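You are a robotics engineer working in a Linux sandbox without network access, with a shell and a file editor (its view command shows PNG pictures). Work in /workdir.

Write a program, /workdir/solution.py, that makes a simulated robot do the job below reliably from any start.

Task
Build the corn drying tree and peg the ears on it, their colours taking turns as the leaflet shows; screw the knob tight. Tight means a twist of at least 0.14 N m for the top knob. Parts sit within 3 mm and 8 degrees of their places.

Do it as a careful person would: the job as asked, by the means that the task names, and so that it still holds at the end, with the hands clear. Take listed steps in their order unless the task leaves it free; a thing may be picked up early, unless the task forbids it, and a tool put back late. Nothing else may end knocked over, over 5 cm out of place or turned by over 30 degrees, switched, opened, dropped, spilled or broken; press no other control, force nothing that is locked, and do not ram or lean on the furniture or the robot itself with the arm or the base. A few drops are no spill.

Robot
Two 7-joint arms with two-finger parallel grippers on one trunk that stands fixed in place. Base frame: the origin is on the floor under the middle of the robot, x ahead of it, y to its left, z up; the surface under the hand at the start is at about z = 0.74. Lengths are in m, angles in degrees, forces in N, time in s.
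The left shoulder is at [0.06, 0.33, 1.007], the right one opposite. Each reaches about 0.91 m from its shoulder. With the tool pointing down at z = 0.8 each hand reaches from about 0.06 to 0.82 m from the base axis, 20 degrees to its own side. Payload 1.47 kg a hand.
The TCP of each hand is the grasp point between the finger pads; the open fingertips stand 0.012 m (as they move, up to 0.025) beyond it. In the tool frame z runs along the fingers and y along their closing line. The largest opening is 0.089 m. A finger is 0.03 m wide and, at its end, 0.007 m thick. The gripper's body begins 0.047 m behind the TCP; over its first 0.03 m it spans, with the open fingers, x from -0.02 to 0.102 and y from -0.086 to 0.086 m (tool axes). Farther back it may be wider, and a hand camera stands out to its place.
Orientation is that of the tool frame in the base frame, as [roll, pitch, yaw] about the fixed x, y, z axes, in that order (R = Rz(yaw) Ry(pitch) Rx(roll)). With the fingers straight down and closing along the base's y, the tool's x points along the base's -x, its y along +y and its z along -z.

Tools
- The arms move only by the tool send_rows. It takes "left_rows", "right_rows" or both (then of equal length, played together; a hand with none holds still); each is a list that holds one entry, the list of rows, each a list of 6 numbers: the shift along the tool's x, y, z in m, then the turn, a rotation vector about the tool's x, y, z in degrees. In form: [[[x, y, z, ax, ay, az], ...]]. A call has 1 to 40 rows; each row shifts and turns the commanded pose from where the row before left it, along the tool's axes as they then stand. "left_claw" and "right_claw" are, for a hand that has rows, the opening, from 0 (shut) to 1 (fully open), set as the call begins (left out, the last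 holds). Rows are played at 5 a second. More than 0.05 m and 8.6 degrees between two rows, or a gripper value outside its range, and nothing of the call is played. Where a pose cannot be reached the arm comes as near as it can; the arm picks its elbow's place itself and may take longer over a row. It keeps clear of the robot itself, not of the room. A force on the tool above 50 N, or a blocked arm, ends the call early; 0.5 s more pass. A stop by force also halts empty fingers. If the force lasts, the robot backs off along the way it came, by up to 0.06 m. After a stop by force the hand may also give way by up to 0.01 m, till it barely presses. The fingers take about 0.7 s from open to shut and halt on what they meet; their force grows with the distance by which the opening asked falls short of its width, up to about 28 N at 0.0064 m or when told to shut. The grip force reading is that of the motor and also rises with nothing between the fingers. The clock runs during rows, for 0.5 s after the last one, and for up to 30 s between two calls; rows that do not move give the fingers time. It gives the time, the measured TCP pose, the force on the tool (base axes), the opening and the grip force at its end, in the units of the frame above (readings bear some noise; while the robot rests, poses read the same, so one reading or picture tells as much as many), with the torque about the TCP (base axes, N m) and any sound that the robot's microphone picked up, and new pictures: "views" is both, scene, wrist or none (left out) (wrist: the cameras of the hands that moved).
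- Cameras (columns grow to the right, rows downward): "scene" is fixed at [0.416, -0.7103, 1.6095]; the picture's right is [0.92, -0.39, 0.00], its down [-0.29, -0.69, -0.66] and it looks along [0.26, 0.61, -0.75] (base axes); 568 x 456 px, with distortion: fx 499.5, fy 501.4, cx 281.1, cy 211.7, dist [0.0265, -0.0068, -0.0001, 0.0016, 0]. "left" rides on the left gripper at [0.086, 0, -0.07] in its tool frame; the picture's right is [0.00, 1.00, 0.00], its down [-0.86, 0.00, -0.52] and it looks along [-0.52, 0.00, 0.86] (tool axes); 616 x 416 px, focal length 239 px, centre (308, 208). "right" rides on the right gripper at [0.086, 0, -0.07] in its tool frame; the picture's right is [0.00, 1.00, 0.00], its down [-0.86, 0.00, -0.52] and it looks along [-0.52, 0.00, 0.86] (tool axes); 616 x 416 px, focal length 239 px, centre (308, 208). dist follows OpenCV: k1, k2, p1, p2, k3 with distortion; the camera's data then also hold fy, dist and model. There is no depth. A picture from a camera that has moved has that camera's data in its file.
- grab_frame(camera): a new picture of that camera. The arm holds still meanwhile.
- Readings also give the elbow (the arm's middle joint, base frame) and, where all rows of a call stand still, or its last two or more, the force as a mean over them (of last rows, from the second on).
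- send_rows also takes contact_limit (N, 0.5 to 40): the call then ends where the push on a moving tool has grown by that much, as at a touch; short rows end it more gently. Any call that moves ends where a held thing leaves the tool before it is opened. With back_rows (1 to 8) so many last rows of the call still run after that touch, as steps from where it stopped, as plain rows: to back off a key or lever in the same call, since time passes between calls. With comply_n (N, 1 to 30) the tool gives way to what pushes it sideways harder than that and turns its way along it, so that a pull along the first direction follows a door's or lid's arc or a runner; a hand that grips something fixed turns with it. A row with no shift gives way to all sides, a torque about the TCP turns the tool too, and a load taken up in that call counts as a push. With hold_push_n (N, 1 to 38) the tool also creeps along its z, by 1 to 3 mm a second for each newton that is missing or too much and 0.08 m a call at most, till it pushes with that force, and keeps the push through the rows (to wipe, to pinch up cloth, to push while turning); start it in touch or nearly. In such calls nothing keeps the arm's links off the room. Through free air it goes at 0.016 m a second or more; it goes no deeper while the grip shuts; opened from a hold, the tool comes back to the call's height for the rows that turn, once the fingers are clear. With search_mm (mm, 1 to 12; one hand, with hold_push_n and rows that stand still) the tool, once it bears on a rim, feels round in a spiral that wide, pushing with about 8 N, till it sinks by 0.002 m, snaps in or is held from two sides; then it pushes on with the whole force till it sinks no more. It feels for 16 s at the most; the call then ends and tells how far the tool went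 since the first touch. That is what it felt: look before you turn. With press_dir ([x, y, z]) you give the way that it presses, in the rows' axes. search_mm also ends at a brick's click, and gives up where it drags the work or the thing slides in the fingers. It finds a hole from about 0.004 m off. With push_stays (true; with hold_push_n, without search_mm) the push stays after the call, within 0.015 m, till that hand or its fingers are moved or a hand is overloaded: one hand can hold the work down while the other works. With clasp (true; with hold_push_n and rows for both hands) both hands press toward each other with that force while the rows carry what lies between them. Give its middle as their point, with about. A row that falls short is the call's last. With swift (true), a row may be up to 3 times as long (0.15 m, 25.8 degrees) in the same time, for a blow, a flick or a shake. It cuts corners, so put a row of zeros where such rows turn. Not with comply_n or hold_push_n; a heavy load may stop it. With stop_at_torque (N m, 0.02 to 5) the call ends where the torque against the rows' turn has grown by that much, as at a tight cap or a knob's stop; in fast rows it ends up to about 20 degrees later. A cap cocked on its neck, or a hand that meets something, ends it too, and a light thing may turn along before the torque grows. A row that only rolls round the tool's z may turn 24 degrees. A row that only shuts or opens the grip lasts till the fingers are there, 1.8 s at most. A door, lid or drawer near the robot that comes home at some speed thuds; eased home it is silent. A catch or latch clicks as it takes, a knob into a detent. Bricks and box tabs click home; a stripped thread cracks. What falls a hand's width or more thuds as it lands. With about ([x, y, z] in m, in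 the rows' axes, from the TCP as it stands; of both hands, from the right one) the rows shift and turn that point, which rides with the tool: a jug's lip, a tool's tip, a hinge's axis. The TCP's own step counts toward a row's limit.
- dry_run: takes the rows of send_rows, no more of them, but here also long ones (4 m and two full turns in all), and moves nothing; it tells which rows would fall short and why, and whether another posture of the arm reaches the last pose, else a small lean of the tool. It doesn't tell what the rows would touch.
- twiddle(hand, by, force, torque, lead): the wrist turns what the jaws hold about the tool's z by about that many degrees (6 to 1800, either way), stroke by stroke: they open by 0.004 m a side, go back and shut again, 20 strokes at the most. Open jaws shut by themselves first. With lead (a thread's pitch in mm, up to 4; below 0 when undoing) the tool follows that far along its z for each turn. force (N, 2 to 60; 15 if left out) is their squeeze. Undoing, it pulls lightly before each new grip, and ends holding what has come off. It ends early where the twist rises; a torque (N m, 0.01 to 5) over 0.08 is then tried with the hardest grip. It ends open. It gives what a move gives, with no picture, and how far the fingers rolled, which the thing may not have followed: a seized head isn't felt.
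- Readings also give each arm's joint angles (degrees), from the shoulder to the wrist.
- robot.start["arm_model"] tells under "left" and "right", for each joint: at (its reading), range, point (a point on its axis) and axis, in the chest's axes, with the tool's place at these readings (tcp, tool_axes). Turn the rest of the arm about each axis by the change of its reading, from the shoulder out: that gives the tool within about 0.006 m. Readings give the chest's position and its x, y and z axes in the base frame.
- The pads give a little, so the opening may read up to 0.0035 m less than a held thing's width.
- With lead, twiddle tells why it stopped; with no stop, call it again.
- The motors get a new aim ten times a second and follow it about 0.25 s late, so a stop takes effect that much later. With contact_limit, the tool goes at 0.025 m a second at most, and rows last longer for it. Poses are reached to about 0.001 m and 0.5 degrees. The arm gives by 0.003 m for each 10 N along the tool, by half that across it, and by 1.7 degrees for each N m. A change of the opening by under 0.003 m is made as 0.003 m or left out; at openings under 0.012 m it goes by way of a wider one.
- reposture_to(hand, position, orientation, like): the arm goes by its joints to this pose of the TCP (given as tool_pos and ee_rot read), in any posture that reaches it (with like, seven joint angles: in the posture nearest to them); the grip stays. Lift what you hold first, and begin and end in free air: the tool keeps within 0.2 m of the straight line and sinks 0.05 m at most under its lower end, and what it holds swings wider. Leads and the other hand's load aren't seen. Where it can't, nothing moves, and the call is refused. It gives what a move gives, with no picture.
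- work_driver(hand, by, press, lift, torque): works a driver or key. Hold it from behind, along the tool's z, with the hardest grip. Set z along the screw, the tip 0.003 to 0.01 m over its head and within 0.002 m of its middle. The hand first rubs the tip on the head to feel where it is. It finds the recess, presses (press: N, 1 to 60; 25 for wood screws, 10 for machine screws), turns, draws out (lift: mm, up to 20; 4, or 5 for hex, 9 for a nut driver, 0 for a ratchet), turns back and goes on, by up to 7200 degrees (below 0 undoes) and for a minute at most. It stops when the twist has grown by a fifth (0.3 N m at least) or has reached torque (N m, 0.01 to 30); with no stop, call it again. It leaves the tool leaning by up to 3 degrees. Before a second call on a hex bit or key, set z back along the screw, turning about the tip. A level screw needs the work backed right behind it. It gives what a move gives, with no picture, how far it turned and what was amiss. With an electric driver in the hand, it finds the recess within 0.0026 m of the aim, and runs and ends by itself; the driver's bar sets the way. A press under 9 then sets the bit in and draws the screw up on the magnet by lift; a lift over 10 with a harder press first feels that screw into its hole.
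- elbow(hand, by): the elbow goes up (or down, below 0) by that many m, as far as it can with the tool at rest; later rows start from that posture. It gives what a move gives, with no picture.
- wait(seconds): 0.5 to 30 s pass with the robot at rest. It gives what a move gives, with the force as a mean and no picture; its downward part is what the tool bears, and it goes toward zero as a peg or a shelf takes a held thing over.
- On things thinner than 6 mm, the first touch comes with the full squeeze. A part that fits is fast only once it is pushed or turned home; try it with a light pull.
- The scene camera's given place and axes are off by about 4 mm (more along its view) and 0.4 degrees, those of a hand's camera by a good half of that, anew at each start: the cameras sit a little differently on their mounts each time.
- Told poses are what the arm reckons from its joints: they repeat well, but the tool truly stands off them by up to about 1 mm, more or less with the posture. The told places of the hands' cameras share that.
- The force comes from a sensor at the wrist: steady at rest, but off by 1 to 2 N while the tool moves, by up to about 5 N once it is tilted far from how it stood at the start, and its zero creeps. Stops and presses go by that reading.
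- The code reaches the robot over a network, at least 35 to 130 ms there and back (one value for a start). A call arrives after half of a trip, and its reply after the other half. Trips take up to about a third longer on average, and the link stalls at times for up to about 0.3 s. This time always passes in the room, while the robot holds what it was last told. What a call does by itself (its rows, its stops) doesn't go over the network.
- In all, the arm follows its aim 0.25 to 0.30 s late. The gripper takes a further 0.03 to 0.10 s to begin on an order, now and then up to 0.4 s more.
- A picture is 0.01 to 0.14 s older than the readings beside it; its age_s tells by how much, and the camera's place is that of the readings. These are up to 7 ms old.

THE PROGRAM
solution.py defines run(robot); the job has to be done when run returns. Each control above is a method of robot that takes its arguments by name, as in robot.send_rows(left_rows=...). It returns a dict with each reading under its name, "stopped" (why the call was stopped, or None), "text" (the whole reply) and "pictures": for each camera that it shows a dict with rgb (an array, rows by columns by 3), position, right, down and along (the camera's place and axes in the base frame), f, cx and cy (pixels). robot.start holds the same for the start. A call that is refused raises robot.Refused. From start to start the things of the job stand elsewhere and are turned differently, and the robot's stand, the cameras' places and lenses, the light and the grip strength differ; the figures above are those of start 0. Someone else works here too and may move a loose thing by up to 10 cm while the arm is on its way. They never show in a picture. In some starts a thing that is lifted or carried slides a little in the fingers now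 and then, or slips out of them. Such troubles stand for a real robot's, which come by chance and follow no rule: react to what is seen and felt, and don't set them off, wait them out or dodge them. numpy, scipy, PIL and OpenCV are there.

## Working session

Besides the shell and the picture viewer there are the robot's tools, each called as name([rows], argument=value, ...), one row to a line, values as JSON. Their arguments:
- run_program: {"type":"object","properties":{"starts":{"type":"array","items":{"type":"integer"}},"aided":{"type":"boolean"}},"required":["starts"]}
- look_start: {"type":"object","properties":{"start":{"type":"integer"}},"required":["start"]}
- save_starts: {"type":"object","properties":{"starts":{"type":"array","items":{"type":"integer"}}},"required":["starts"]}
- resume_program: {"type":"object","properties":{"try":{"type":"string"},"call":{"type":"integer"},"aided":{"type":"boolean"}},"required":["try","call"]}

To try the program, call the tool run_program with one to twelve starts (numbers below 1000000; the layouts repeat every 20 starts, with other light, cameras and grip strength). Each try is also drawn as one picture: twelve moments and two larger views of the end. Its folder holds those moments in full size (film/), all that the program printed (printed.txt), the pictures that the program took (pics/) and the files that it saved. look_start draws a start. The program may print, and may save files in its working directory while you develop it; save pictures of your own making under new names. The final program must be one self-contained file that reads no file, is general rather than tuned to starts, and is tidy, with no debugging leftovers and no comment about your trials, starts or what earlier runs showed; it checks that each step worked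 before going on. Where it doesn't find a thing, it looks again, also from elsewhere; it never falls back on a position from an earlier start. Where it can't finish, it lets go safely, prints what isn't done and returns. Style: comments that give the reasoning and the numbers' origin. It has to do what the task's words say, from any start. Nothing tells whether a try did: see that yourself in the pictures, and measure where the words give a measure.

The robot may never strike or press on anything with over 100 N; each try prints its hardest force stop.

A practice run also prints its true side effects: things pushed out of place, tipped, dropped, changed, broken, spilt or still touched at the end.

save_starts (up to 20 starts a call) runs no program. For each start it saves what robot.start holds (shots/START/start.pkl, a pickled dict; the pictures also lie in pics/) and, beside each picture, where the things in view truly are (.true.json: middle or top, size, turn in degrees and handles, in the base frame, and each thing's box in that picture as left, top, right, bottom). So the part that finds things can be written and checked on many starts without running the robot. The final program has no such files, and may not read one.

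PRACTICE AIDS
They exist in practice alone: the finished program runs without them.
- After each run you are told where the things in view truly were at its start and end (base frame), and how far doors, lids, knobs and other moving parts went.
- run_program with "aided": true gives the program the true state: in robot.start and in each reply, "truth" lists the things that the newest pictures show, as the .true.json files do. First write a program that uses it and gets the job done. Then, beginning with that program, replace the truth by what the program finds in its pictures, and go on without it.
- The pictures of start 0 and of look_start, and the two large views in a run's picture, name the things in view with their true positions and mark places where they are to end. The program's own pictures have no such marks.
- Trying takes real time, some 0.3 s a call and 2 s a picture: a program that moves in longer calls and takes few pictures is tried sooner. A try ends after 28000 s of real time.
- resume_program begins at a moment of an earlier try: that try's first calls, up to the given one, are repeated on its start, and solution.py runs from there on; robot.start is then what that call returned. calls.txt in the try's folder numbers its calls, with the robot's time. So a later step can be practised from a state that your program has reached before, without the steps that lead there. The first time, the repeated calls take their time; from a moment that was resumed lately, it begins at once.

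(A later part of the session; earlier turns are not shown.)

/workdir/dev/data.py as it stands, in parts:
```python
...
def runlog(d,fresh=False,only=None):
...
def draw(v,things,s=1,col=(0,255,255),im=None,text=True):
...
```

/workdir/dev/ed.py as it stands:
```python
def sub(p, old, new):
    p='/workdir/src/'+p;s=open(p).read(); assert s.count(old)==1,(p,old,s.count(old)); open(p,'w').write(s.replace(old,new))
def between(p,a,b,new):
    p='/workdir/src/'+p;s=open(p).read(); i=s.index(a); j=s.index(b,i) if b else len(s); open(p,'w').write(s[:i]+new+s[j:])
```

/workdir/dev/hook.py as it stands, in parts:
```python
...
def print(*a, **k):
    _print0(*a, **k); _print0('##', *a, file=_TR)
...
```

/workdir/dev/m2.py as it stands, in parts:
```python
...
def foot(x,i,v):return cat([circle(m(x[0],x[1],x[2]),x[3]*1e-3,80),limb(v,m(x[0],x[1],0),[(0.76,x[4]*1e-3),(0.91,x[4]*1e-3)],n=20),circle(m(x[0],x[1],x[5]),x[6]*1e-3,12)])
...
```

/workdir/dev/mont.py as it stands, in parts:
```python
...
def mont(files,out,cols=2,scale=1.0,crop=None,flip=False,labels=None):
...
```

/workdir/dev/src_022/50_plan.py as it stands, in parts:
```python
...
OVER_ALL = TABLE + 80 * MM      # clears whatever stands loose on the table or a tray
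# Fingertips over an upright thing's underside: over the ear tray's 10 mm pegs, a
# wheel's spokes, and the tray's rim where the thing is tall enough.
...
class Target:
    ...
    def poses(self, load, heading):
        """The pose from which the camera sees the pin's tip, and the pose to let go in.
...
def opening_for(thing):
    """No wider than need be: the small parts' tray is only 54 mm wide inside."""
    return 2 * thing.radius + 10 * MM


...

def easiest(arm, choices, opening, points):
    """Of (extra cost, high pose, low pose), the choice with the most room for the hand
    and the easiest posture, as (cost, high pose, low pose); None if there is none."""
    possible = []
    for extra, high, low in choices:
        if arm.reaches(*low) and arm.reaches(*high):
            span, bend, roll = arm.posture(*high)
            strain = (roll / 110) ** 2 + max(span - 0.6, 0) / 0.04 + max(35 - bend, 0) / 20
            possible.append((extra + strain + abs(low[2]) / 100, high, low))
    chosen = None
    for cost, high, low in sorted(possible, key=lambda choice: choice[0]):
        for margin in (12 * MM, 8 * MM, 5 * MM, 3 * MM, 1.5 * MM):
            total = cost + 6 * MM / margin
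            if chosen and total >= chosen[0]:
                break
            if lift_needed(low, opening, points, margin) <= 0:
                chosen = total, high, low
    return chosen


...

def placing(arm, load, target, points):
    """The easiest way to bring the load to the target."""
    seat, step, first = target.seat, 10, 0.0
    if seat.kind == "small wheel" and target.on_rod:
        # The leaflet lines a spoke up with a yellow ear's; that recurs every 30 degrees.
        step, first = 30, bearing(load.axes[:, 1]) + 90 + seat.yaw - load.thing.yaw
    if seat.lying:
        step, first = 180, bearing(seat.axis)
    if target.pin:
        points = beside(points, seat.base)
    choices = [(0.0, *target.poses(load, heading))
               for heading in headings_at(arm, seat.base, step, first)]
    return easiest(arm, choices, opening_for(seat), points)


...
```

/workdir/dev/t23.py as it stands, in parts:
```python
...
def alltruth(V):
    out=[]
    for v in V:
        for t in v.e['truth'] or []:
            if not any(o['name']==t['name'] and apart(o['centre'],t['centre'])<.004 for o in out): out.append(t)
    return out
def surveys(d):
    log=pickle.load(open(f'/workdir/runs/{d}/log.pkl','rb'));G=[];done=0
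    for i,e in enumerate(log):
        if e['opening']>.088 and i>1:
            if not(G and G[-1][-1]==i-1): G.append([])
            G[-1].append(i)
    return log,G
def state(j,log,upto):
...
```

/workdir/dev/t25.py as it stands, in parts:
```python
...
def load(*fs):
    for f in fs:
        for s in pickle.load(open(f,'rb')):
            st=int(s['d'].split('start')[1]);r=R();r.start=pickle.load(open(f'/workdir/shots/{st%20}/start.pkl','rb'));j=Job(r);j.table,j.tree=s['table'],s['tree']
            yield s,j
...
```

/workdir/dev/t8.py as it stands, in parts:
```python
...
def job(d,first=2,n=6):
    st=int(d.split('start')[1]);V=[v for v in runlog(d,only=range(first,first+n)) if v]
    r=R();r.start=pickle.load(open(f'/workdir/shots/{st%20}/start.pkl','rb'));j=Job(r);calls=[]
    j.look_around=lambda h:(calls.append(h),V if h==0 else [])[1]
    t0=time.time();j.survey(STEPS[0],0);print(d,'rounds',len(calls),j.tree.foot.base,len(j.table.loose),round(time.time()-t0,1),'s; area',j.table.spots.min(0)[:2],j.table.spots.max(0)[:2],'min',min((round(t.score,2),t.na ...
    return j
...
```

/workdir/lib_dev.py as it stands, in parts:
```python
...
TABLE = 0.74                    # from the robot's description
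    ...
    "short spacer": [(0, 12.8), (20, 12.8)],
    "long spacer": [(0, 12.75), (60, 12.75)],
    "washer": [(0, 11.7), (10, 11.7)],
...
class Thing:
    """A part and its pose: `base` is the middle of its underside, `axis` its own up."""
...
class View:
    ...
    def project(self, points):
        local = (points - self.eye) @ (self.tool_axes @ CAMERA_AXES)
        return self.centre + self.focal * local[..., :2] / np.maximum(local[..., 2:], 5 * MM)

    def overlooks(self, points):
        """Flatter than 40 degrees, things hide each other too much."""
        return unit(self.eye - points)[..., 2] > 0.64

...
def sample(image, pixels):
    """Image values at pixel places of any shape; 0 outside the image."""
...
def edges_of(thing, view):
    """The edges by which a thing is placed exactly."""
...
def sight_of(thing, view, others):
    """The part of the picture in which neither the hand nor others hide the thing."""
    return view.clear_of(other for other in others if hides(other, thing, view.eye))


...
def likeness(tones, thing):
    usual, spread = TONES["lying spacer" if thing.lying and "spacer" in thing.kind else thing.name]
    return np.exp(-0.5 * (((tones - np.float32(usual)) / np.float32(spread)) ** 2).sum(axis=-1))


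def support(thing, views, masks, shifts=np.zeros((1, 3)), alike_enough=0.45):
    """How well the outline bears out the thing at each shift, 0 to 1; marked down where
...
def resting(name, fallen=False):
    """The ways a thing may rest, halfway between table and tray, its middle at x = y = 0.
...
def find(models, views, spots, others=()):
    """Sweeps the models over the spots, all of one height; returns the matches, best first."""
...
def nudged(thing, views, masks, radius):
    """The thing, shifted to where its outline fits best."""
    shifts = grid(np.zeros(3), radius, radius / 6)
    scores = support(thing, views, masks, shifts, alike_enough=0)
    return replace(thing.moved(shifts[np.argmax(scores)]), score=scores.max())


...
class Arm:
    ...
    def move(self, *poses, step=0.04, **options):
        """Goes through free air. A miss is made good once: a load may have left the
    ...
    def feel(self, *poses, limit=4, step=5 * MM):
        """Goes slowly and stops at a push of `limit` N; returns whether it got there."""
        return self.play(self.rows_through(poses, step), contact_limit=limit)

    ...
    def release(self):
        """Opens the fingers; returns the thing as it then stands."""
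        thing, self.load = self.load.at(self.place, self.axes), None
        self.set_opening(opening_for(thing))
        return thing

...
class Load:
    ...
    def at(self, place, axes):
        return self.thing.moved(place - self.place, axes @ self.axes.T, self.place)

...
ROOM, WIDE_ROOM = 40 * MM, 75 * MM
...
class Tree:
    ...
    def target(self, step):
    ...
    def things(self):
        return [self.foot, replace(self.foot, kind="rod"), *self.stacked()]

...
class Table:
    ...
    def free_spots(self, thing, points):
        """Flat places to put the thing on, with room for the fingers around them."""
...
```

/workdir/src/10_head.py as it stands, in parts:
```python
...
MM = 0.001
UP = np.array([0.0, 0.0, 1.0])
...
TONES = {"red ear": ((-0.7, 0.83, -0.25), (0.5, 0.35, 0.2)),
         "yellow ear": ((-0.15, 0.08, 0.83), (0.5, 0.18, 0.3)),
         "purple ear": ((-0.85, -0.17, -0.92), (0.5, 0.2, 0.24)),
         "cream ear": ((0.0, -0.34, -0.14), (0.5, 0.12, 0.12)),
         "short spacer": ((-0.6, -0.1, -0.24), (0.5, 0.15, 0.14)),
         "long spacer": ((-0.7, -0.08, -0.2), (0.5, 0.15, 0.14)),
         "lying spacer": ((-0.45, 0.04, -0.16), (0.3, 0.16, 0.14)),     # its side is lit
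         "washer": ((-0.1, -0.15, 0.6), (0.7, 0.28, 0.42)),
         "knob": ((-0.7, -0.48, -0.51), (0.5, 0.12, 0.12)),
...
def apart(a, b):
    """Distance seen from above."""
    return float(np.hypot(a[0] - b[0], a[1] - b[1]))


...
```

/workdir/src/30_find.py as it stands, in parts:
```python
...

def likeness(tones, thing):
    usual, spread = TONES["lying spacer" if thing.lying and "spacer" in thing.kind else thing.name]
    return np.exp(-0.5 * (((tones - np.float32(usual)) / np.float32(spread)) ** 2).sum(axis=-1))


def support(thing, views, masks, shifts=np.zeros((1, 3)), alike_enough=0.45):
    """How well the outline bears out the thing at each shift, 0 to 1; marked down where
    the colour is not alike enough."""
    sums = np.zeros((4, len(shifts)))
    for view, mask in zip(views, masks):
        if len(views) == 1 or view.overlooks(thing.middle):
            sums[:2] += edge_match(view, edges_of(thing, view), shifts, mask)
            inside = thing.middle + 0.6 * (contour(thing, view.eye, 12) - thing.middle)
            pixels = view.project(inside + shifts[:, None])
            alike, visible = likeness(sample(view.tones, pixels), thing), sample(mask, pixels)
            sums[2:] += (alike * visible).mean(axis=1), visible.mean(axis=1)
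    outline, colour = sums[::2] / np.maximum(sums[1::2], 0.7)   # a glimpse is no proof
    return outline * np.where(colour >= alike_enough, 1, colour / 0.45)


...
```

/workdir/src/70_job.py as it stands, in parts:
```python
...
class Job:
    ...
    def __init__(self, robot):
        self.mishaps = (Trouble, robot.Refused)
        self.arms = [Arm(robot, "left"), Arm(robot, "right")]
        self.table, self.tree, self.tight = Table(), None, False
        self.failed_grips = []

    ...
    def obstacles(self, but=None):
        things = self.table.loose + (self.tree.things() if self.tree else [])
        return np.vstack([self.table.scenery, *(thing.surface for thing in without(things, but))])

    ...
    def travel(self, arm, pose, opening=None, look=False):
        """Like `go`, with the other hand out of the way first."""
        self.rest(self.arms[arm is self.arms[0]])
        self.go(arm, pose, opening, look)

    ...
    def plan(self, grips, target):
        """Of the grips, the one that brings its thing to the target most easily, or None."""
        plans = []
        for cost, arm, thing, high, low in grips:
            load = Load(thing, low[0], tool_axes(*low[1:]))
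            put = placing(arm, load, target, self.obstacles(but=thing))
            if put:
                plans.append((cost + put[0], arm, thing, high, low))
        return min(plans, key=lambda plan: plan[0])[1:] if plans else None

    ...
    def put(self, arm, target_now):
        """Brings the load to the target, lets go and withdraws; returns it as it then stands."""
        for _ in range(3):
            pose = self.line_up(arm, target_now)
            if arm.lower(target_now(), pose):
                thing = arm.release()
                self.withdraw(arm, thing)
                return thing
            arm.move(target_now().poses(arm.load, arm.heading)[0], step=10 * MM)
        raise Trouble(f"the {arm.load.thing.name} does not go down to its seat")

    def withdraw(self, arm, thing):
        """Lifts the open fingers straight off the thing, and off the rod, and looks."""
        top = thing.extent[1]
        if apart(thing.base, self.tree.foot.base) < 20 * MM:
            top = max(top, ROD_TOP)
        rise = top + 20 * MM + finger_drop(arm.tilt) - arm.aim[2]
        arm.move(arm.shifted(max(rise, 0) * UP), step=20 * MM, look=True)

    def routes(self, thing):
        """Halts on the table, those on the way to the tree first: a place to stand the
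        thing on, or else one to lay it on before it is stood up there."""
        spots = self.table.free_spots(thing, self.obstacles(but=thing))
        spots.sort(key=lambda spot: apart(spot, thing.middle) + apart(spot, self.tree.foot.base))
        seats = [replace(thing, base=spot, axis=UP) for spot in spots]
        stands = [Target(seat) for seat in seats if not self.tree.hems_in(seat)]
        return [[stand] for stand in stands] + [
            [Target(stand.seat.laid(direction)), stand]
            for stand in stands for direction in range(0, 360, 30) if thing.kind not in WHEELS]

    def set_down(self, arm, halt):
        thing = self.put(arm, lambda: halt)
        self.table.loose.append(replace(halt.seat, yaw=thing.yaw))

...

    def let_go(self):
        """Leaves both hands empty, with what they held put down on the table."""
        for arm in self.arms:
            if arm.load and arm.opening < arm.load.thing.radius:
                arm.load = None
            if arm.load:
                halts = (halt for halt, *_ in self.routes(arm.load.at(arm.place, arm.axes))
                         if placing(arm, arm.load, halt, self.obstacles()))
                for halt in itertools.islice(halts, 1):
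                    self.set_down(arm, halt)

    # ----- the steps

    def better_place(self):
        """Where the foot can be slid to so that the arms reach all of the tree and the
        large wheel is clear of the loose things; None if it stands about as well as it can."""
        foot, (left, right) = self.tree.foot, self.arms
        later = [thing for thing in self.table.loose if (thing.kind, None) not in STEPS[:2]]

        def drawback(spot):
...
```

```bash
cd /workdir/dev; cat > t54.py <<'E'
from t23 import *
d=sys.argv[1];pos=np.array([float(sys.argv[2]),float(sys.argv[3]),TABLE])
log,G=surveys(d);print([(g[0],len(g)) for g in G]);j=job(d);j.dir='/workdir/runs/'+d
g=G[int(sys.argv[4])];state(j,log,g[0]);print(j.tree.done,j.tree.foot.base)
V=[v for v in runlog(d,only=g[:6]) if v]
print([t for t in alltruth(V) if 'long' in t['name']])
m=Thing('long spacer',pos);oth=j.tree.things();masks=[sight_of(m,v,oth) for v in V]
m=nudged(m,V,masks,.004);print(m.base,m.score,support(m,V,masks))
print('find',[(x.middle,x.score) for x in find(resting('long spacer'),V,j.table.spots,oth)])
ims=[]
for v,k in zip(V,masks):
    p=v.project(m.middle);print(v.overlooks(m.middle),p,sample(v.tones,p[None]),likeness(sample(v.tones,p[None]),m),support(m,[v],[k],alike_enough=0),support(m,[v],[k]))
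    v.rgb=(v.rgb*(0.6+0.4*k)[...,None]).astype(np.uint8);im=np.pad(draw(v,[edges_of(m,v)[::3]],3,text=False),((300,300),(300,300),(0,0)));c=(p*3).astype(int)+300
    if 150<c[0]<2200 and 150<c[1]<1600: ims.append(im[c[1]-150:c[1]+150,c[0]-150:c[0]+150])
mont(ims,f'/workdir/v/{sys.argv[5]}.png',6,1)
E
(python3 t54.py 026_start168 0.451 0.03 -2 a > /tmp/a.txt 2>&1 &  python3 t54.py 026_start170 0.476 -0.013 -2 b > /tmp/b.txt 2>&1; wait); cat /tmp/a.txt /tmp/b.txt
```

```text
[(2, 6), (9, 6), (46, 6), (62, 6), (71, 1), (75, 1), (79, 1), (83, 1), (87, 1), (91, 1), (95, 1), (99, 1), (103, 1), (107, 18), (126, 19), (148, 1), (181, 36)]
026_start168 rounds 1 [ 0.517 -0.109  0.74 ] 20 15.9 s; area [ 0.27  -0.698] [1.297 0.625] min (np.float64(0.84), 'cream ear')
[('short spacer', None), ('large wheel', None), ('large wheel', 0), ('large wheel', 4), ('large wheel', 2), ('large wheel', 6), ('large wheel', 1), ('large wheel', 5), ('large wheel', 3), ('large wheel', 7), ('long spacer', None), ('small wheel', None)] [ 0.514 -0.109  0.74 ]
[{'name': 'long spacer', 'centre': [0.45, 0.031, 0.77], 'size': [0.026, 0.026, 0.06], 'yaw': 132.0, 'tilt': 0, 'foot_top_z': [0.74, 0.8]}]
[0.452 0.031 0.74 ] 0.8473239360322735 [0.455]
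find [(array([0.45 , 0.03 , 0.772]), np.float64(0.5266221352013565))]
True [331.515 221.281] [[-0.774  0.175 -0.067]] [0.148] [0.847] [0.455]
[(2, 6), (9, 6), (22, 6), (56, 6), (63, 6), (78, 1), (82, 1), (84, 18), (108, 36)]
026_start170 rounds 1 [0.594 0.016 0.74 ] 20 14.3 s; area [ 0.317 -0.698] [1.295 0.688] min (np.float64(0.81), 'cream ear')
[('short spacer', None), ('large wheel', None), ('large wheel', 0), ('large wheel', 4), ('large wheel', 2), ('large wheel', 6), ('large wheel', 1), ('large wheel', 5), ('large wheel', 3), ('large wheel', 7)] [0.593 0.017 0.74 ]
[{'name': 'long spacer', 'centre': [0.476, -0.013, 0.77], 'size': [0.026, 0.026, 0.06], 'yaw': -43.0, 'tilt': 0, 'foot_top_z': [0.74, 0.8]}]
[ 0.476 -0.014  0.74 ] 0.749699217812395 [0.348]
find [(array([0.6  , 0.12 , 0.772]), np.float64(0.41468438426582577))]
True [361.24  209.413] [[-1.135  0.197  0.015]] [0.038] [0.674] [0.31]
True [496.009 307.349] [[-0.374  0.296  0.947]] [0.] [0.068] [0.]
True [537.494  92.757] [[-1.168  0.21   0.151]] [0.004] [0.692] [0.231]
True [271.522 208.592] [[-0.54   0.001 -0.2  ]] [0.822] [0.756] [0.535]
True [132.399 308.452] [[-0.582  1.    -0.396]] [0.] [0.392] [0.082]
True [97.873 90.989] [[-0.977  0.261  0.147]] [0.003] [0.843] [0.131]
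```

```bash
cd /workdir/dev; python3 t54.py 026_start168 0.451 0.03 -1 a | tail -9; python3 -c "
from PIL import Image
a=Image.open('/workdir/v/a.png');b=Image.open('/workdir/v/b.png');c=Image.new('RGB',(max(a.width,b.width),a.height+b.height));c.paste(a,(0,0));c.paste(b,(0,a.height));c.save('/workdir/v/c.png')"
```

```text
[{'name': 'long spacer', 'centre': [0.451, 0.03, 0.77], 'size': [0.026, 0.026, 0.06], 'yaw': 132.0, 'tilt': 0, 'foot_top_z': [0.74, 0.8]}]
[0.451 0.03  0.74 ] 0.6978354912170862 [0.308]
find []
True [246.109 222.541] [[-0.971  0.29   0.123]] [0.003] [0.743] [0.202]
True [112.884 320.832] [[-0.916  0.256  0.045]] [0.016] [0.473] [0.073]
True [ 75.485 114.049] [[-0.052  0.053  0.899]] [0.] [0.543] [0.093]
True [331.556 221.402] [[-0.491  0.018 -0.228]] [0.726] [0.785] [0.632]
True [468.728 320.289] [[-1.074 -0.394 -0.417]] [0.025] [0.] [0.]
True [496.583 111.55 ] [[-0.94   0.172  0.06 ]] [0.039] [0.688] [0.232]
```

View /workdir/v/c.png

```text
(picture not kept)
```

```bash
cd /workdir; for r in 165 168 169 171; do echo == $r; grep -n -B4 'cannot be put in place' runs/026_start$r/trace.txt | cut -c1-170; done; echo; awk '/washer cannot be put/{f=1} f{print; n++} n>22{exit}' runs/026_start165/trace.txt | cut -c1-220
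```

```text
== 165
488-      fit place_exactly long spacer [535.6 -76.1 756.9] d[-3.7 -1.4  2.1] ax[-8.1 56.6] yaw8.1 s0.31 n1
489-      fit place_exactly long spacer [559.3 -65.7 754.7] d[ 0.5 -0.2 -0.1] ax[-40.4  40.6] yaw44.9 s0.20 n1
490-811.9 r bring_closer/pick/reach_down/feel [538.8 -49.3 774.7] h164 t-32 w36.0 F[-0.5  0.8  0.1] Tz-0.04 q[46, 27, -13, 121, -60, 22, -74] e[19, -21, 124]  
491-813.4 r bring_closer/pick/grip/set_opening [538.8 -50.3 774.8] h164 t-32 w25.6 F[-0.4  0.5  0.7] Tz-0.03 q[46, 27, -13, 122, -60, 22, -73] e[19, -21, 124]  
492:## Mishap: the long spacer cannot be put in place with this grip
493-822.6 r travel/go/_move1/move [378.3  47.8 863.2] h-20 t23 w25.6 F[-0.3  0.6  0.1] Tz-0.02 q[70, 10, -12, 126, -31, 43, 100] e[11, -24, 129]  
494-824.9 r travel/go/_move1/move [377.4  48.  849.5] h-20 t56 w25.6 F[-0.3  0.7  0.1] Tz-0.06 q[87, 20, -18, 124, -63, 59, 137] e[8, -18, 126] PIC100 
495-      fit exactly long spacer [394.3  41.9 819.8] d[-1.3  0.6  1. ] ax[ 1.8 -0.7] yaw-110.1 s0.65 n1
496-      fit exactly long spacer [384.3  45.8 820.8] d[-0.1  0.3  1.8] ax[13.1 -5.1] yaw-110.0 s1.00 n1
497:## Mishap: the long spacer cannot be put in place with this grip
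--
829-1329.6 l bring_closer/pick/reach_down/feel [528.2 -75.9 770.2] h-145 t-32 w33.6 F[-0.3 -1.7  0.6] Tz0.12 q[48, 43, 2, 92, -45, 51, -64] e[22, 15, 119]  
830-1330.7 l bring_closer/pick/grip/set_opening [528.2 -75.9 770.4] h-145 t-32 w23.2 F[-0.2 -1.7  0.8] Tz0.13 q[48, 43, 2, 92, -45, 51, -64] e[22, 15, 119]  
831-1336.0 l travel/go/_move1/move [476.5  56.2 845. ] h-130 t-32 w23.2 F[-0.2 -2.2  0.2] Tz0.12 q[38, 18, 8, 118, -43, 56, -56] e[17, 24, 127] PIC167 
832-      fit exactly washer [480.4  60.9 813.8] d[ 0.9  1.1 -0.8] ax[6.5 7.9] yaw15.0 s0.84 n1
833:## Mishap: the washer cannot be put in place with this grip
== 168
480-771.5 r travel/go/_move1/move [603.5 -63.4 879.8] h25 t0 w40.6 F[-0.5 -0.3 -0.3] Tz0.0 q[21, 31, 7, 89, -4, 60, 4] e[24, -26, 123] PIC104 
481-      fit place_exactly yellow ear [602.2 -64.  779.2] d[1.7 0.7 0.4] ax[1.6 0.3] yaw-0.0 s0.86 n1
482-775.0 r bring_closer/pick/reach_down/feel [603.  -64.4 816.6] h25 t0 w40.6 F[-0.5 -0.8 -0.1] Tz0.0 q[21, 36, 6, 93, -5, 52, 4] e[26, -25, 121]  
483-776.2 r bring_closer/pick/grip/set_opening [603.1 -64.4 817. ] h25 t0 w30.1 F[-0.3 -0.6  0.1] Tz0.0 q[21, 36, 6, 93, -5, 52, 4] e[26, -25, 121]  
484:## Mishap: the yellow ear cannot be put in place with this grip
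== 169
509-821.6 l travel/go/untwist/command [ 460.2  351.2 1100.6] h0 t-0 w23.6 F[-0.1 -0.8 -1.1] Tz0.02 q[0, -15, -2, 110, 0, 85, -2] e[4, 33, 130]  
510-825.8 l travel/go/_move1/move [776.8 -25.6 845.5] h-60 t35 w23.6 F[ 0.3 -0.5 -0.6] Tz0.01 q[11, 61, 21, 58, 7, 36, -48] e[33, 26, 110] PIC113 
511-      fit exactly washer [781.2 -33.1 821. ] d[ 0.8 -1.4 -1.8] ax[ 1.7 -2.9] yaw116.6 s0.75 n1
512-      fit exactly washer [781.9 -34.1 817. ] d[-0.2  0.6 -2.5] ax[-14.  22.] yaw117.2 s0.93 n1
513:## Mishap: the washer cannot be put in place with this grip
== 171
290-      fit place_exactly long spacer [ 333.4 -136.2  754.8] d[ 1.4 -0.2  0. ] ax[14.5 55.4] yaw-14.7 s0.26 n1
291-      fit place_exactly long spacer [ 342.3 -132.9  755.9] d[-0.8  0.1  1.2] ax[-14.3  55.4] yaw14.5 s0.19 n1
292-429.0 l bring_closer/pick/reach_down/feel [ 345.3 -102.2  778.1] h-180 t-32 w35.6 F[0.1 0.  0. ] Tz0.01 q[71, 23, -8, 126, -60, 30, -64] e[12, 18, 126]  
293-430.0 l bring_closer/pick/grip/set_opening [ 344.1 -102.8  778.1] h-180 t-32 w25.1 F[-0.3  0.2 -0.1] Tz0.01 q[71, 23, -8, 126, -60, 30, -64] e[12, 18, 126]  
294:## Mishap: the long spacer cannot be put in place with this grip

## Mishap: the washer cannot be put in place with this grip
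1342.6 l travel/go/_move1/move [492.1  81.5 843.3] h-120 t48 w23.2 F[-0.7 -0.9 -1.3] Tz0.04 q[-2, 27, 16, 111, 42, 67, -132] e[24, 32, 124] PIC168 
      fit exactly washer [476.9  55.6 830.9] d[-0.3 -0.2 -0.9] ax[27.9 50. ] yaw-15.0 s0.71 n1
      fit exactly washer [477.1  55.8 832.6] d[-0.2 -0.  -0.8] ax[28.2 49.9] yaw-15.3 s0.66 n1
1346.2 l set_down/put/lower/feel [492.2  81.6 790.3] h-120 t48 w23.2 F[-0.8 -0.7 -1. ] Tz0.06 q[-2, 34, 16, 110, 42, 62, -136] e[27, 32, 122]  stopped in row 13 (left hand): the force on the tool changed by as much as wa
1348.2 l set_down/put/_move1/move [491.9  81.  843.7] h-120 t47 w23.2 F[-0.9 -0.7 -1.4] Tz0.06 q[-3, 27, 17, 111, 42, 66, -132] e[24, 32, 124]  
1353.3 l travel/go/_move1/move [492.3  81.1 843.8] h-120 t48 w23.2 F[-1.1 -0.8 -1.4] Tz0.09 q[-3, 27, 17, 111, 41, 66, -132] e[24, 32, 124] PIC169 
      fit exactly washer [476.9  55.3 830.7] d[-0.2  0.  -0.5] ax[28.6 49.6] yaw-15.8 s0.73 n1
      fit exactly washer [476.8  55.3 830.5] d[-0.3  0.  -0.9] ax[28.7 49.6] yaw-15.9 s0.71 n1
1356.7 l set_down/put/lower/feel [492.   80.9 789.8] h-120 t48 w23.2 F[-0.9 -0.7 -0.4] Tz0.07 q[-3, 34, 17, 111, 42, 61, -136] e[27, 32, 122]  stopped in row 13 (left hand): the force on the tool changed by as much as wa
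1358.7 l set_down/put/_move1/move [494.3  82.3 844. ] h-120 t48 w23.2 F[-0.9 -0.7 -1.4] Tz0.07 q[-4, 28, 18, 110, 41, 66, -132] e[24, 33, 124]  
1363.8 l travel/go/_move1/move [493.1  81.7 843.7] h-120 t48 w23.2 F[-0.7 -0.8 -1.1] Tz0.05 q[-4, 28, 18, 111, 41, 66, -132] e[24, 33, 124] PIC170 
      fit exactly washer [477.8  55.6 830.2] d[ 0.  -0.1 -0.7] ax[28.4 49.8] yaw-15.5 s0.72 n1
      fit exactly washer [477.9  55.6 830.5] d[ 0.1 -0.2 -0.7] ax[27.9 50.1] yaw-15.0 s0.73 n1
1367.3 l set_down/put/lower/feel [494.   81.6 789.2] h-120 t48 w23.2 F[-0.9 -0.4  0. ] Tz0.11 q[-4, 35, 18, 110, 41, 61, -135] e[27, 33, 122]  stopped in row 13 (left hand): the force on the tool changed by as much as wa
1369.4 l set_down/put/_move1/move [491.5  82.1 843.1] h-120 t48 w23.2 F[-0.6 -0.8 -1.3] Tz0.04 q[-5, 28, 19, 111, 41, 66, -132] e[24, 33, 124]  
## Mishap: the washer does not go down to its seat
1376.0 l travel/go/_move1/move [491.8  81.7 843.8] h-120 t48 w23.2 F[-0.8 -1.  -1.3] Tz0.04 q[-6, 28, 20, 111, 40, 65, -132] e[24, 33, 124] PIC171 
      fit exactly washer [476.9  55.4 829.1] d[ 0.4 -0.3 -0.9] ax[28.8 49.5] yaw-16.0 s0.81 n1
1379.3 l set_down/put/lower/feel [492.7  81.1 789.8] h-120 t48 w23.2 F[-0.7 -0.5 -0.1] Tz0.07 q[-5, 35, 19, 110, 40, 61, -135] e[27, 33, 122]  stopped in row 13 (left hand): the force on the tool changed by as much as wa
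1381.4 l set_down/put/_move1/move [492.1  83.1 843.3] h-120 t48 w23.2 F[-0.7 -0.8 -1.4] Tz0.04 q[-6, 28, 20, 111, 40, 66, -132] e[24, 33, 124]  
1386.4 l travel/go/_move1/move [492.3  83.2 843.7] h-120 t48 w23.2 F[-0.8 -0.8 -1.4] Tz0.06 q[-7, 28, 21, 111, 40, 65, -132] e[24, 33, 124] PIC172 
      fit exactly washer [477.4  56.7 828.9] d[-0.1 -0.1 -0.4] ax[28.3 49.8] yaw-15.5 s0.84 n1
```

```bash
cd /workdir/dev; cp -r ../src src_026; cat > /tmp/e.py <<'E'
import sys;sys.path.insert(0,'/workdir/dev')
from ed import *
sub('10_head.py','''         "washer": ((-0.1, -0.15''','''         "spacer on wood": ((-1.0, 0.2, 0.07), (0.3, 0.12, 0.12)),      # the table tints its side
         "washer": ((-0.1, -0.15''')
between('30_find.py','def likeness(','def support(','''def likeness(tones, thing):
    names = [thing.name]
    if "spacer" in thing.kind:
        names = ["lying spacer"] if thing.lying else [thing.name, "spacer on wood"]
    misses = [(((tones - usual) / spread) ** 2).sum(axis=-1)
              for usual, spread in np.float32([TONES[name] for name in names])]
    return np.exp(-0.5 * np.min(misses, axis=0))


''')
sub('50_plan.py','''def easiest(arm, choices, opening, points):''','''def easiest(arm, choices, opening, points, margins=MARGINS):''')
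sub('50_plan.py','''        for margin in (12 * MM, 8 * MM, 5 * MM, 3 * MM, 1.5 * MM):''','''        for margin in margins:''')
sub('50_plan.py','''# Fingertips over an upright''','''# Room round the hand, down to the error of its place. A halt on the table can be chosen
# freely, so there only the ample ones will do.
MARGINS = np.array([12, 8, 5, 3, 1.5]) * MM
AMPLE = MARGINS[:2]
# Fingertips over an upright''')
sub('50_plan.py','def placing(arm, load, target, points):','def placing(arm, load, target, points, margins=MARGINS):')
sub('50_plan.py','return easiest(arm, choices, opening_for(seat), points)','return easiest(arm, choices, opening_for(seat), points, margins)')
sub('70_job.py','''        plans = []
        for cost''','''        plans, margins = [], MARGINS if target.pin else AMPLE
        for cost''')
sub('70_job.py','put = placing(arm, load, target, self.obstacles(but=thing))','put = placing(arm, load, target, self.obstacles(but=thing), margins)')
sub('70_job.py','if placing(arm, arm.load, halt, self.obstacles()))','if placing(arm, arm.load, halt, self.obstacles(), AMPLE))')
s=open('/workdir/src/70_job.py').read().replace('failed_grips','failures');open('/workdir/src/70_job.py','w').write(s)
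sub('70_job.py','self.failures = []','self.failures = []          # poses in which taking or putting has failed')
sub('70_job.py','''            arm.move(target_now().poses(arm.load, arm.heading)[0], step''','''            self.failures.append(pose)
            arm.move(target_now().poses(arm.load, arm.heading)[0], step''')
between('70_job.py','    def routes(','        stands = [','''    def routes(self, thing):
        """Halts on the table, those on the way to the tree first: a place to stand the
        thing on, or else one to lay it on before it is stood up there."""
        def drawback(spot):
            return (any(apart(spot, place) < WIDE_ROOM for place, _, _ in self.failures),
                    apart(spot, thing.middle) + apart(spot, self.tree.foot.base))

        spots = self.table.free_spots(thing, self.obstacles(but=thing))
        seats = [replace(thing, base=spot, axis=UP) for spot in sorted(spots, key=drawback)]
''')
E
cat ed.py; python3 /tmp/e.py; diff -r src_026 ../src
```

```text
def sub(p, old, new):
    p='/workdir/src/'+p;s=open(p).read(); assert s.count(old)==1,(p,old,s.count(old)); open(p,'w').write(s.replace(old,new))
def between(p,a,b,new):
    p='/workdir/src/'+p;s=open(p).read(); i=s.index(a); j=s.index(b,i) if b else len(s); open(p,'w').write(s[:i]+new+s[j:])
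diff -r src_026/10_head.py ../src/10_head.py
69a70
>          "spacer on wood": ((-1.0, 0.2, 0.07), (0.3, 0.12, 0.12)),      # the table tints its side
diff -r src_026/30_find.py ../src/30_find.py
60,61c60,65
<     usual, spread = TONES["lying spacer" if thing.lying and "spacer" in thing.kind else thing.name]
<     return np.exp(-0.5 * (((tones - np.float32(usual)) / np.float32(spread)) ** 2).sum(axis=-1))
---
>     names = [thing.name]
>     if "spacer" in thing.kind:
>         names = ["lying spacer"] if thing.lying else [thing.name, "spacer on wood"]
>     misses = [(((tones - usual) / spread) ** 2).sum(axis=-1)
>               for usual, spread in np.float32([TONES[name] for name in names])]
>     return np.exp(-0.5 * np.min(misses, axis=0))
diff -r src_026/50_plan.py ../src/50_plan.py
4a5,8
> # Room round the hand, down to the error of its place. A halt on the table can be chosen
> # freely, so there only the ample ones will do.
> MARGINS = np.array([12, 8, 5, 3, 1.5]) * MM
> AMPLE = MARGINS[:2]
85c89
< def easiest(arm, choices, opening, points):
---
> def easiest(arm, choices, opening, points, margins=MARGINS):
96c100
<         for margin in (12 * MM, 8 * MM, 5 * MM, 3 * MM, 1.5 * MM):
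---
>         for margin in margins:
130c134
< def placing(arm, load, target, points):
---
> def placing(arm, load, target, points, margins=MARGINS):
142c146
<     return easiest(arm, choices, opening_for(seat), points)
---
>     return easiest(arm, choices, opening_for(seat), points, margins)
diff -r src_026/70_job.py ../src/70_job.py
19c19
<         self.failed_grips = []
---
>         self.failures = []          # poses in which taking or putting has failed
78c78
<             return sum(4 for place, heading, _ in self.failed_grips
---
>             return sum(4 for place, heading, _ in self.failures
94c94
<         plans = []
---
>         plans, margins = [], MARGINS if target.pin else AMPLE
97c97
<             put = placing(arm, load, target, self.obstacles(but=thing))
---
>             put = placing(arm, load, target, self.obstacles(but=thing), margins)
105c105
<         self.failed_grips.append(low)
---
>         self.failures.append(low)
121c121
<         self.failed_grips.pop()
---
>         self.failures.pop()
151a152
>             self.failures.append(pose)
165a167,170
>         def drawback(spot):
>             return (any(apart(spot, place) < WIDE_ROOM for place, _, _ in self.failures),
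>                     apart(spot, thing.middle) + apart(spot, self.tree.foot.base))
> 
167,168c172
<         spots.sort(key=lambda spot: apart(spot, thing.middle) + apart(spot, self.tree.foot.base))
<         seats = [replace(thing, base=spot, axis=UP) for spot in spots]
---
>         seats = [replace(thing, base=spot, axis=UP) for spot in sorted(spots, key=drawback)]
200c204
<                          if placing(arm, arm.load, halt, self.obstacles()))
---
>                          if placing(arm, arm.load, halt, self.obstacles(), AMPLE))
```

```bash
cd /workdir/dev; cat > /tmp/e.py <<'E'
import sys;sys.path.insert(0,'/workdir/dev')
from ed import *
between('70_job.py','    def let_go(','    # ----- the steps','''    def put_aside(self, arm):
        """Puts the load down at a halt or, if its grip allows none, back where it was taken."""
        for halt, *_ in self.routes(arm.load.at(arm.place, arm.axes)):
            if placing(arm, arm.load, halt, self.obstacles(), AMPLE):
                self.set_down(arm, halt)
                return
        high, low = self.last_grasp
        self.travel(arm, high)
        arm.feel(low)
        self.withdraw(arm, arm.release())

    def let_go(self):
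        """Leaves both hands empty."""
        for arm in self.arms:
            if arm.load and arm.opening > arm.load.thing.radius:
                self.put_aside(arm)
            arm.load = None

''')
sub('70_job.py','''has failed

    # ----- moving''','''has failed
        self.last_grasp = None

    # ----- moving''')
sub('70_job.py','''        self.failures.append(low)
''','''        self.last_grasp = high, low
        self.failures.append(low)   # till it has worked
''')
E
python3 /tmp/e.py; (python3 t54.py 026_start168 0.451 0.03 -1 a > /tmp/a.txt 2>&1 &  sleep 2; python3 t54.py 026_start170 0.476 -0.013 -2 b > /tmp/b.txt 2>&1; wait); grep -h -B1 ^find /tmp/a.txt /tmp/b.txt; cat t29.py; nproc; cat t50.py t51.py
```

```text
[0.451 0.03  0.74 ] 0.6978354912170862 [0.698]
find [(array([0.453, 0.03 , 0.772]), np.float64(0.6677053131164064))]
--
[ 0.476 -0.014  0.74 ] 0.749699217812395 [0.749]
find [(array([ 0.475, -0.013,  0.772]), np.float64(0.6074564221328711)), (array([0.6  , 0.12 , 0.772]), np.float64(0.4148045120874026))]
# offline: replay the first survey after each drop; list the dropped thing's fit and the plan for it
from t23 import *
import copy
class Go(Exception):pass
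def slide(j,h,out):
    def travel(a,p,*_,**k): raise Go(f'{a.side[0]} h{p[1]:.0f} t{p[2]}')
    j.travel=travel
    try: return Job.slide_foot(j,h)
    except Go as e: s=j.better_place(h);out.append(f'slide{(s-j.tree.foot.base)[:2]} {e};');j.tree.shift_to(s);return True
def planned(j,name):
    j=copy.copy(j);j.table=copy.deepcopy(j.table);out=[];step=next(s for s in STEPS if name_of(s)==name and s not in j.tree.done);t0=time.time()
    j.pick=lambda a,th,hi,lo:(out.append(f'{a.side[0]} h{lo[1]:.0f} t{lo[2]}'),j.table.loose.remove(th))
    j.set_down=lambda a,h:(out.append(f"{'bed' if h.seat.lying else 'stand'}{h.seat.middle[:2].round(2)}"),j.table.loose.append(h.seat))
    j.tree=copy.deepcopy(j.tree);j.slide_foot=lambda h=():slide(j,h,out)
    def put(*a): raise Trouble('OK')
    j.put=put
    try: j.add(step)
    except Trouble as e: out.append('OK' if 'OK' in str(e) else f'FAIL {j.better_place([t for t in j.table.loose if t.name==name])}')
    return ' '.join(out)+f' {time.time()-t0:.0f}s'
if __name__=='__main__':
  for d in sys.argv[1:]:
    log,G=surveys(d);j=job(d);j.dir='/workdir/runs/'+d;L=open(j.dir+'/trace.txt').read()
    for m in re.finditer(r'## DROP (.*?) \[',L):
        n=re.search(r'look_around.* PIC(\d+) ',L[m.end():]) or re.search(r'w8[89].* PIC(\d+) ',L[m.end():]);i=int(n[1]);name=m[1]
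        V=[v for v in runlog(d,only=range(i,i+6)) if v];state(j,log,i);step=next(s for s in STEPS if name_of(s)==name and s not in j.tree.done)
        if j.tree.confirm(step,V): print('  ',i,name,'seated');continue
        t0=time.time();ok=j.table.take_stock(V,j.tree,name);x=min([t for t in j.table.loose if t.name==name],key=lambda t:t.score,default=None)
        T=[(t['centre'],t['tilt']) for t in alltruth(V) if NAMES.get(t['name'])==name]
        print('  ',i,name,T,'all' if ok else 'short',f'{time.time()-t0:.0f}s',x and f'{x.middle} lean{x.lean:.0f} s{x.score:.2f} r{apart(x.middle,j.tree.foot.base):.3f} '+planned(j,name),flush=True)
2
# offline: can each part be taken off the tree again and stood on the table?
from t8 import *
def built(d,upto):
    j=job(d);s=j.better_place()
    if s is not None:j.tree.shift_to(s)
    for step in STEPS[:STEPS.index(upto)]:
        tg=j.tree.target(step);a,t,hi,lo=j.plan([g for t in j.table.loose if t.name==tg.seat.name for g in j.grips(t,TILTS)],tg);j.table.loose.remove(t)
        if tg.seat.kind in WHEELS:
            L=Load(t,lo[0],tool_axes(*lo[1:]));p=placing(a,L,tg,j.obstacles(t))[2];j.tree.wheels[tg.seat.kind]=replace(tg.seat,yaw=L.at(p[0],tool_axes(*p[1:])).yaw)
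        j.tree.done.append(step)
    return j
if __name__=='__main__':
  for d in sys.argv[1:]:
    j=built(d,('knob',None));out=[]
    j.pick=lambda a,th,hi,lo:(out.append(f'{th.name[:3]} {a.side[0]} h{lo[1]:.0f} t{lo[2]}'),j.table.loose.remove(th))
    j.set_down=lambda a,h:(out.append(f"{'bed' if h.seat.lying else ''}{h.seat.middle[:2].round(2)};"),j.table.loose.append(h.seat))
    t0=time.time()
    while len(j.tree.done)>1:
        step=j.tree.done[-1];tg=j.tree.target(step);j.tree.done.pop()
        if step[1] is None:j.tree.wheels.pop(step[0],None)
        j.table.loose.append(tg.seat)
        if not j.bring_closer([tg.seat],tg):out.append(f'NONE {step} grips {[(g[1].side,g[4][2]) for g in j.grips(tg.seat,WIDE_TILTS)]};');j.table.loose.remove(tg.seat)
    print('  ',' '.join(out),round(time.time()-t0))
# offline: start 173's pictures after the slip
from t50 import *
def views(run,names,mounts):
    out=[]
    for n in names:
        j=json.load(open(f'/workdir/runs/{run}/pics/{n}.json'));rgb=np.array(Image.open(f'/workdir/runs/{run}/pics/{n}.png').convert('RGB'))
        v=View({**j,'rgb':rgb},FULL_OPENING,mounts[n.split('_')[1]]);v.rgb=rgb;out.append(v)
    return out
run='022_start173';N=sorted((os.path.basename(f)[:-4] for f in glob.glob(f'/workdir/runs/{run}/pics/*t.png')),key=lambda n:int(n.split('_')[0]))
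M={'left':np.zeros(3),'right':np.zeros(3)}
for v in views(run,N[:2],M):calibrate(v)
r=R();r.start=pickle.load(open('/workdir/shots/13/start.pkl','rb'));j=Job(r);V=views(run,N[2:8],M);j.look_around=lambda h:V;j.survey(STEPS[0],0)
j.tree.shift_to(np.array([.643,-.011,0]));j.tree.done=STEPS[:10];j.tree.wheels['large wheel']=Thing('large wheel',np.array([.643,-.011,.777]),yaw=30.5)
i=N.index('141_right');V=views(run,N[i:i+6],M);print(N[i:i+6],j.tree.locate(V,[]));t0=time.time()
print(j.table.take_stock(V,j.tree,'long spacer'),time.time()-t0,[(t.middle,t.axis,t.score) for t in j.table.loose if t.name=='long spacer'])
out=[];j.pick=lambda a,th,hi,lo:(out.append(f'{th.name[:3]} {a.side[0]} h{lo[1]:.0f} t{lo[2]}'),j.table.loose.remove(th))
j.set_down=lambda a,h:(out.append(f"{'bed' if h.seat.lying else ''}{h.seat.middle[:2].round(2)};"),j.table.loose.append(h.seat))
j.look_around=lambda h:iter([0]);j.tree.track=lambda *a:1
def put(*a):raise Trouble('OK')
j.put=put;t0=time.time()
try:j.take(STEPS[10])
except Trouble as e:print(e)
print(' '.join(out),time.time()-t0)
```

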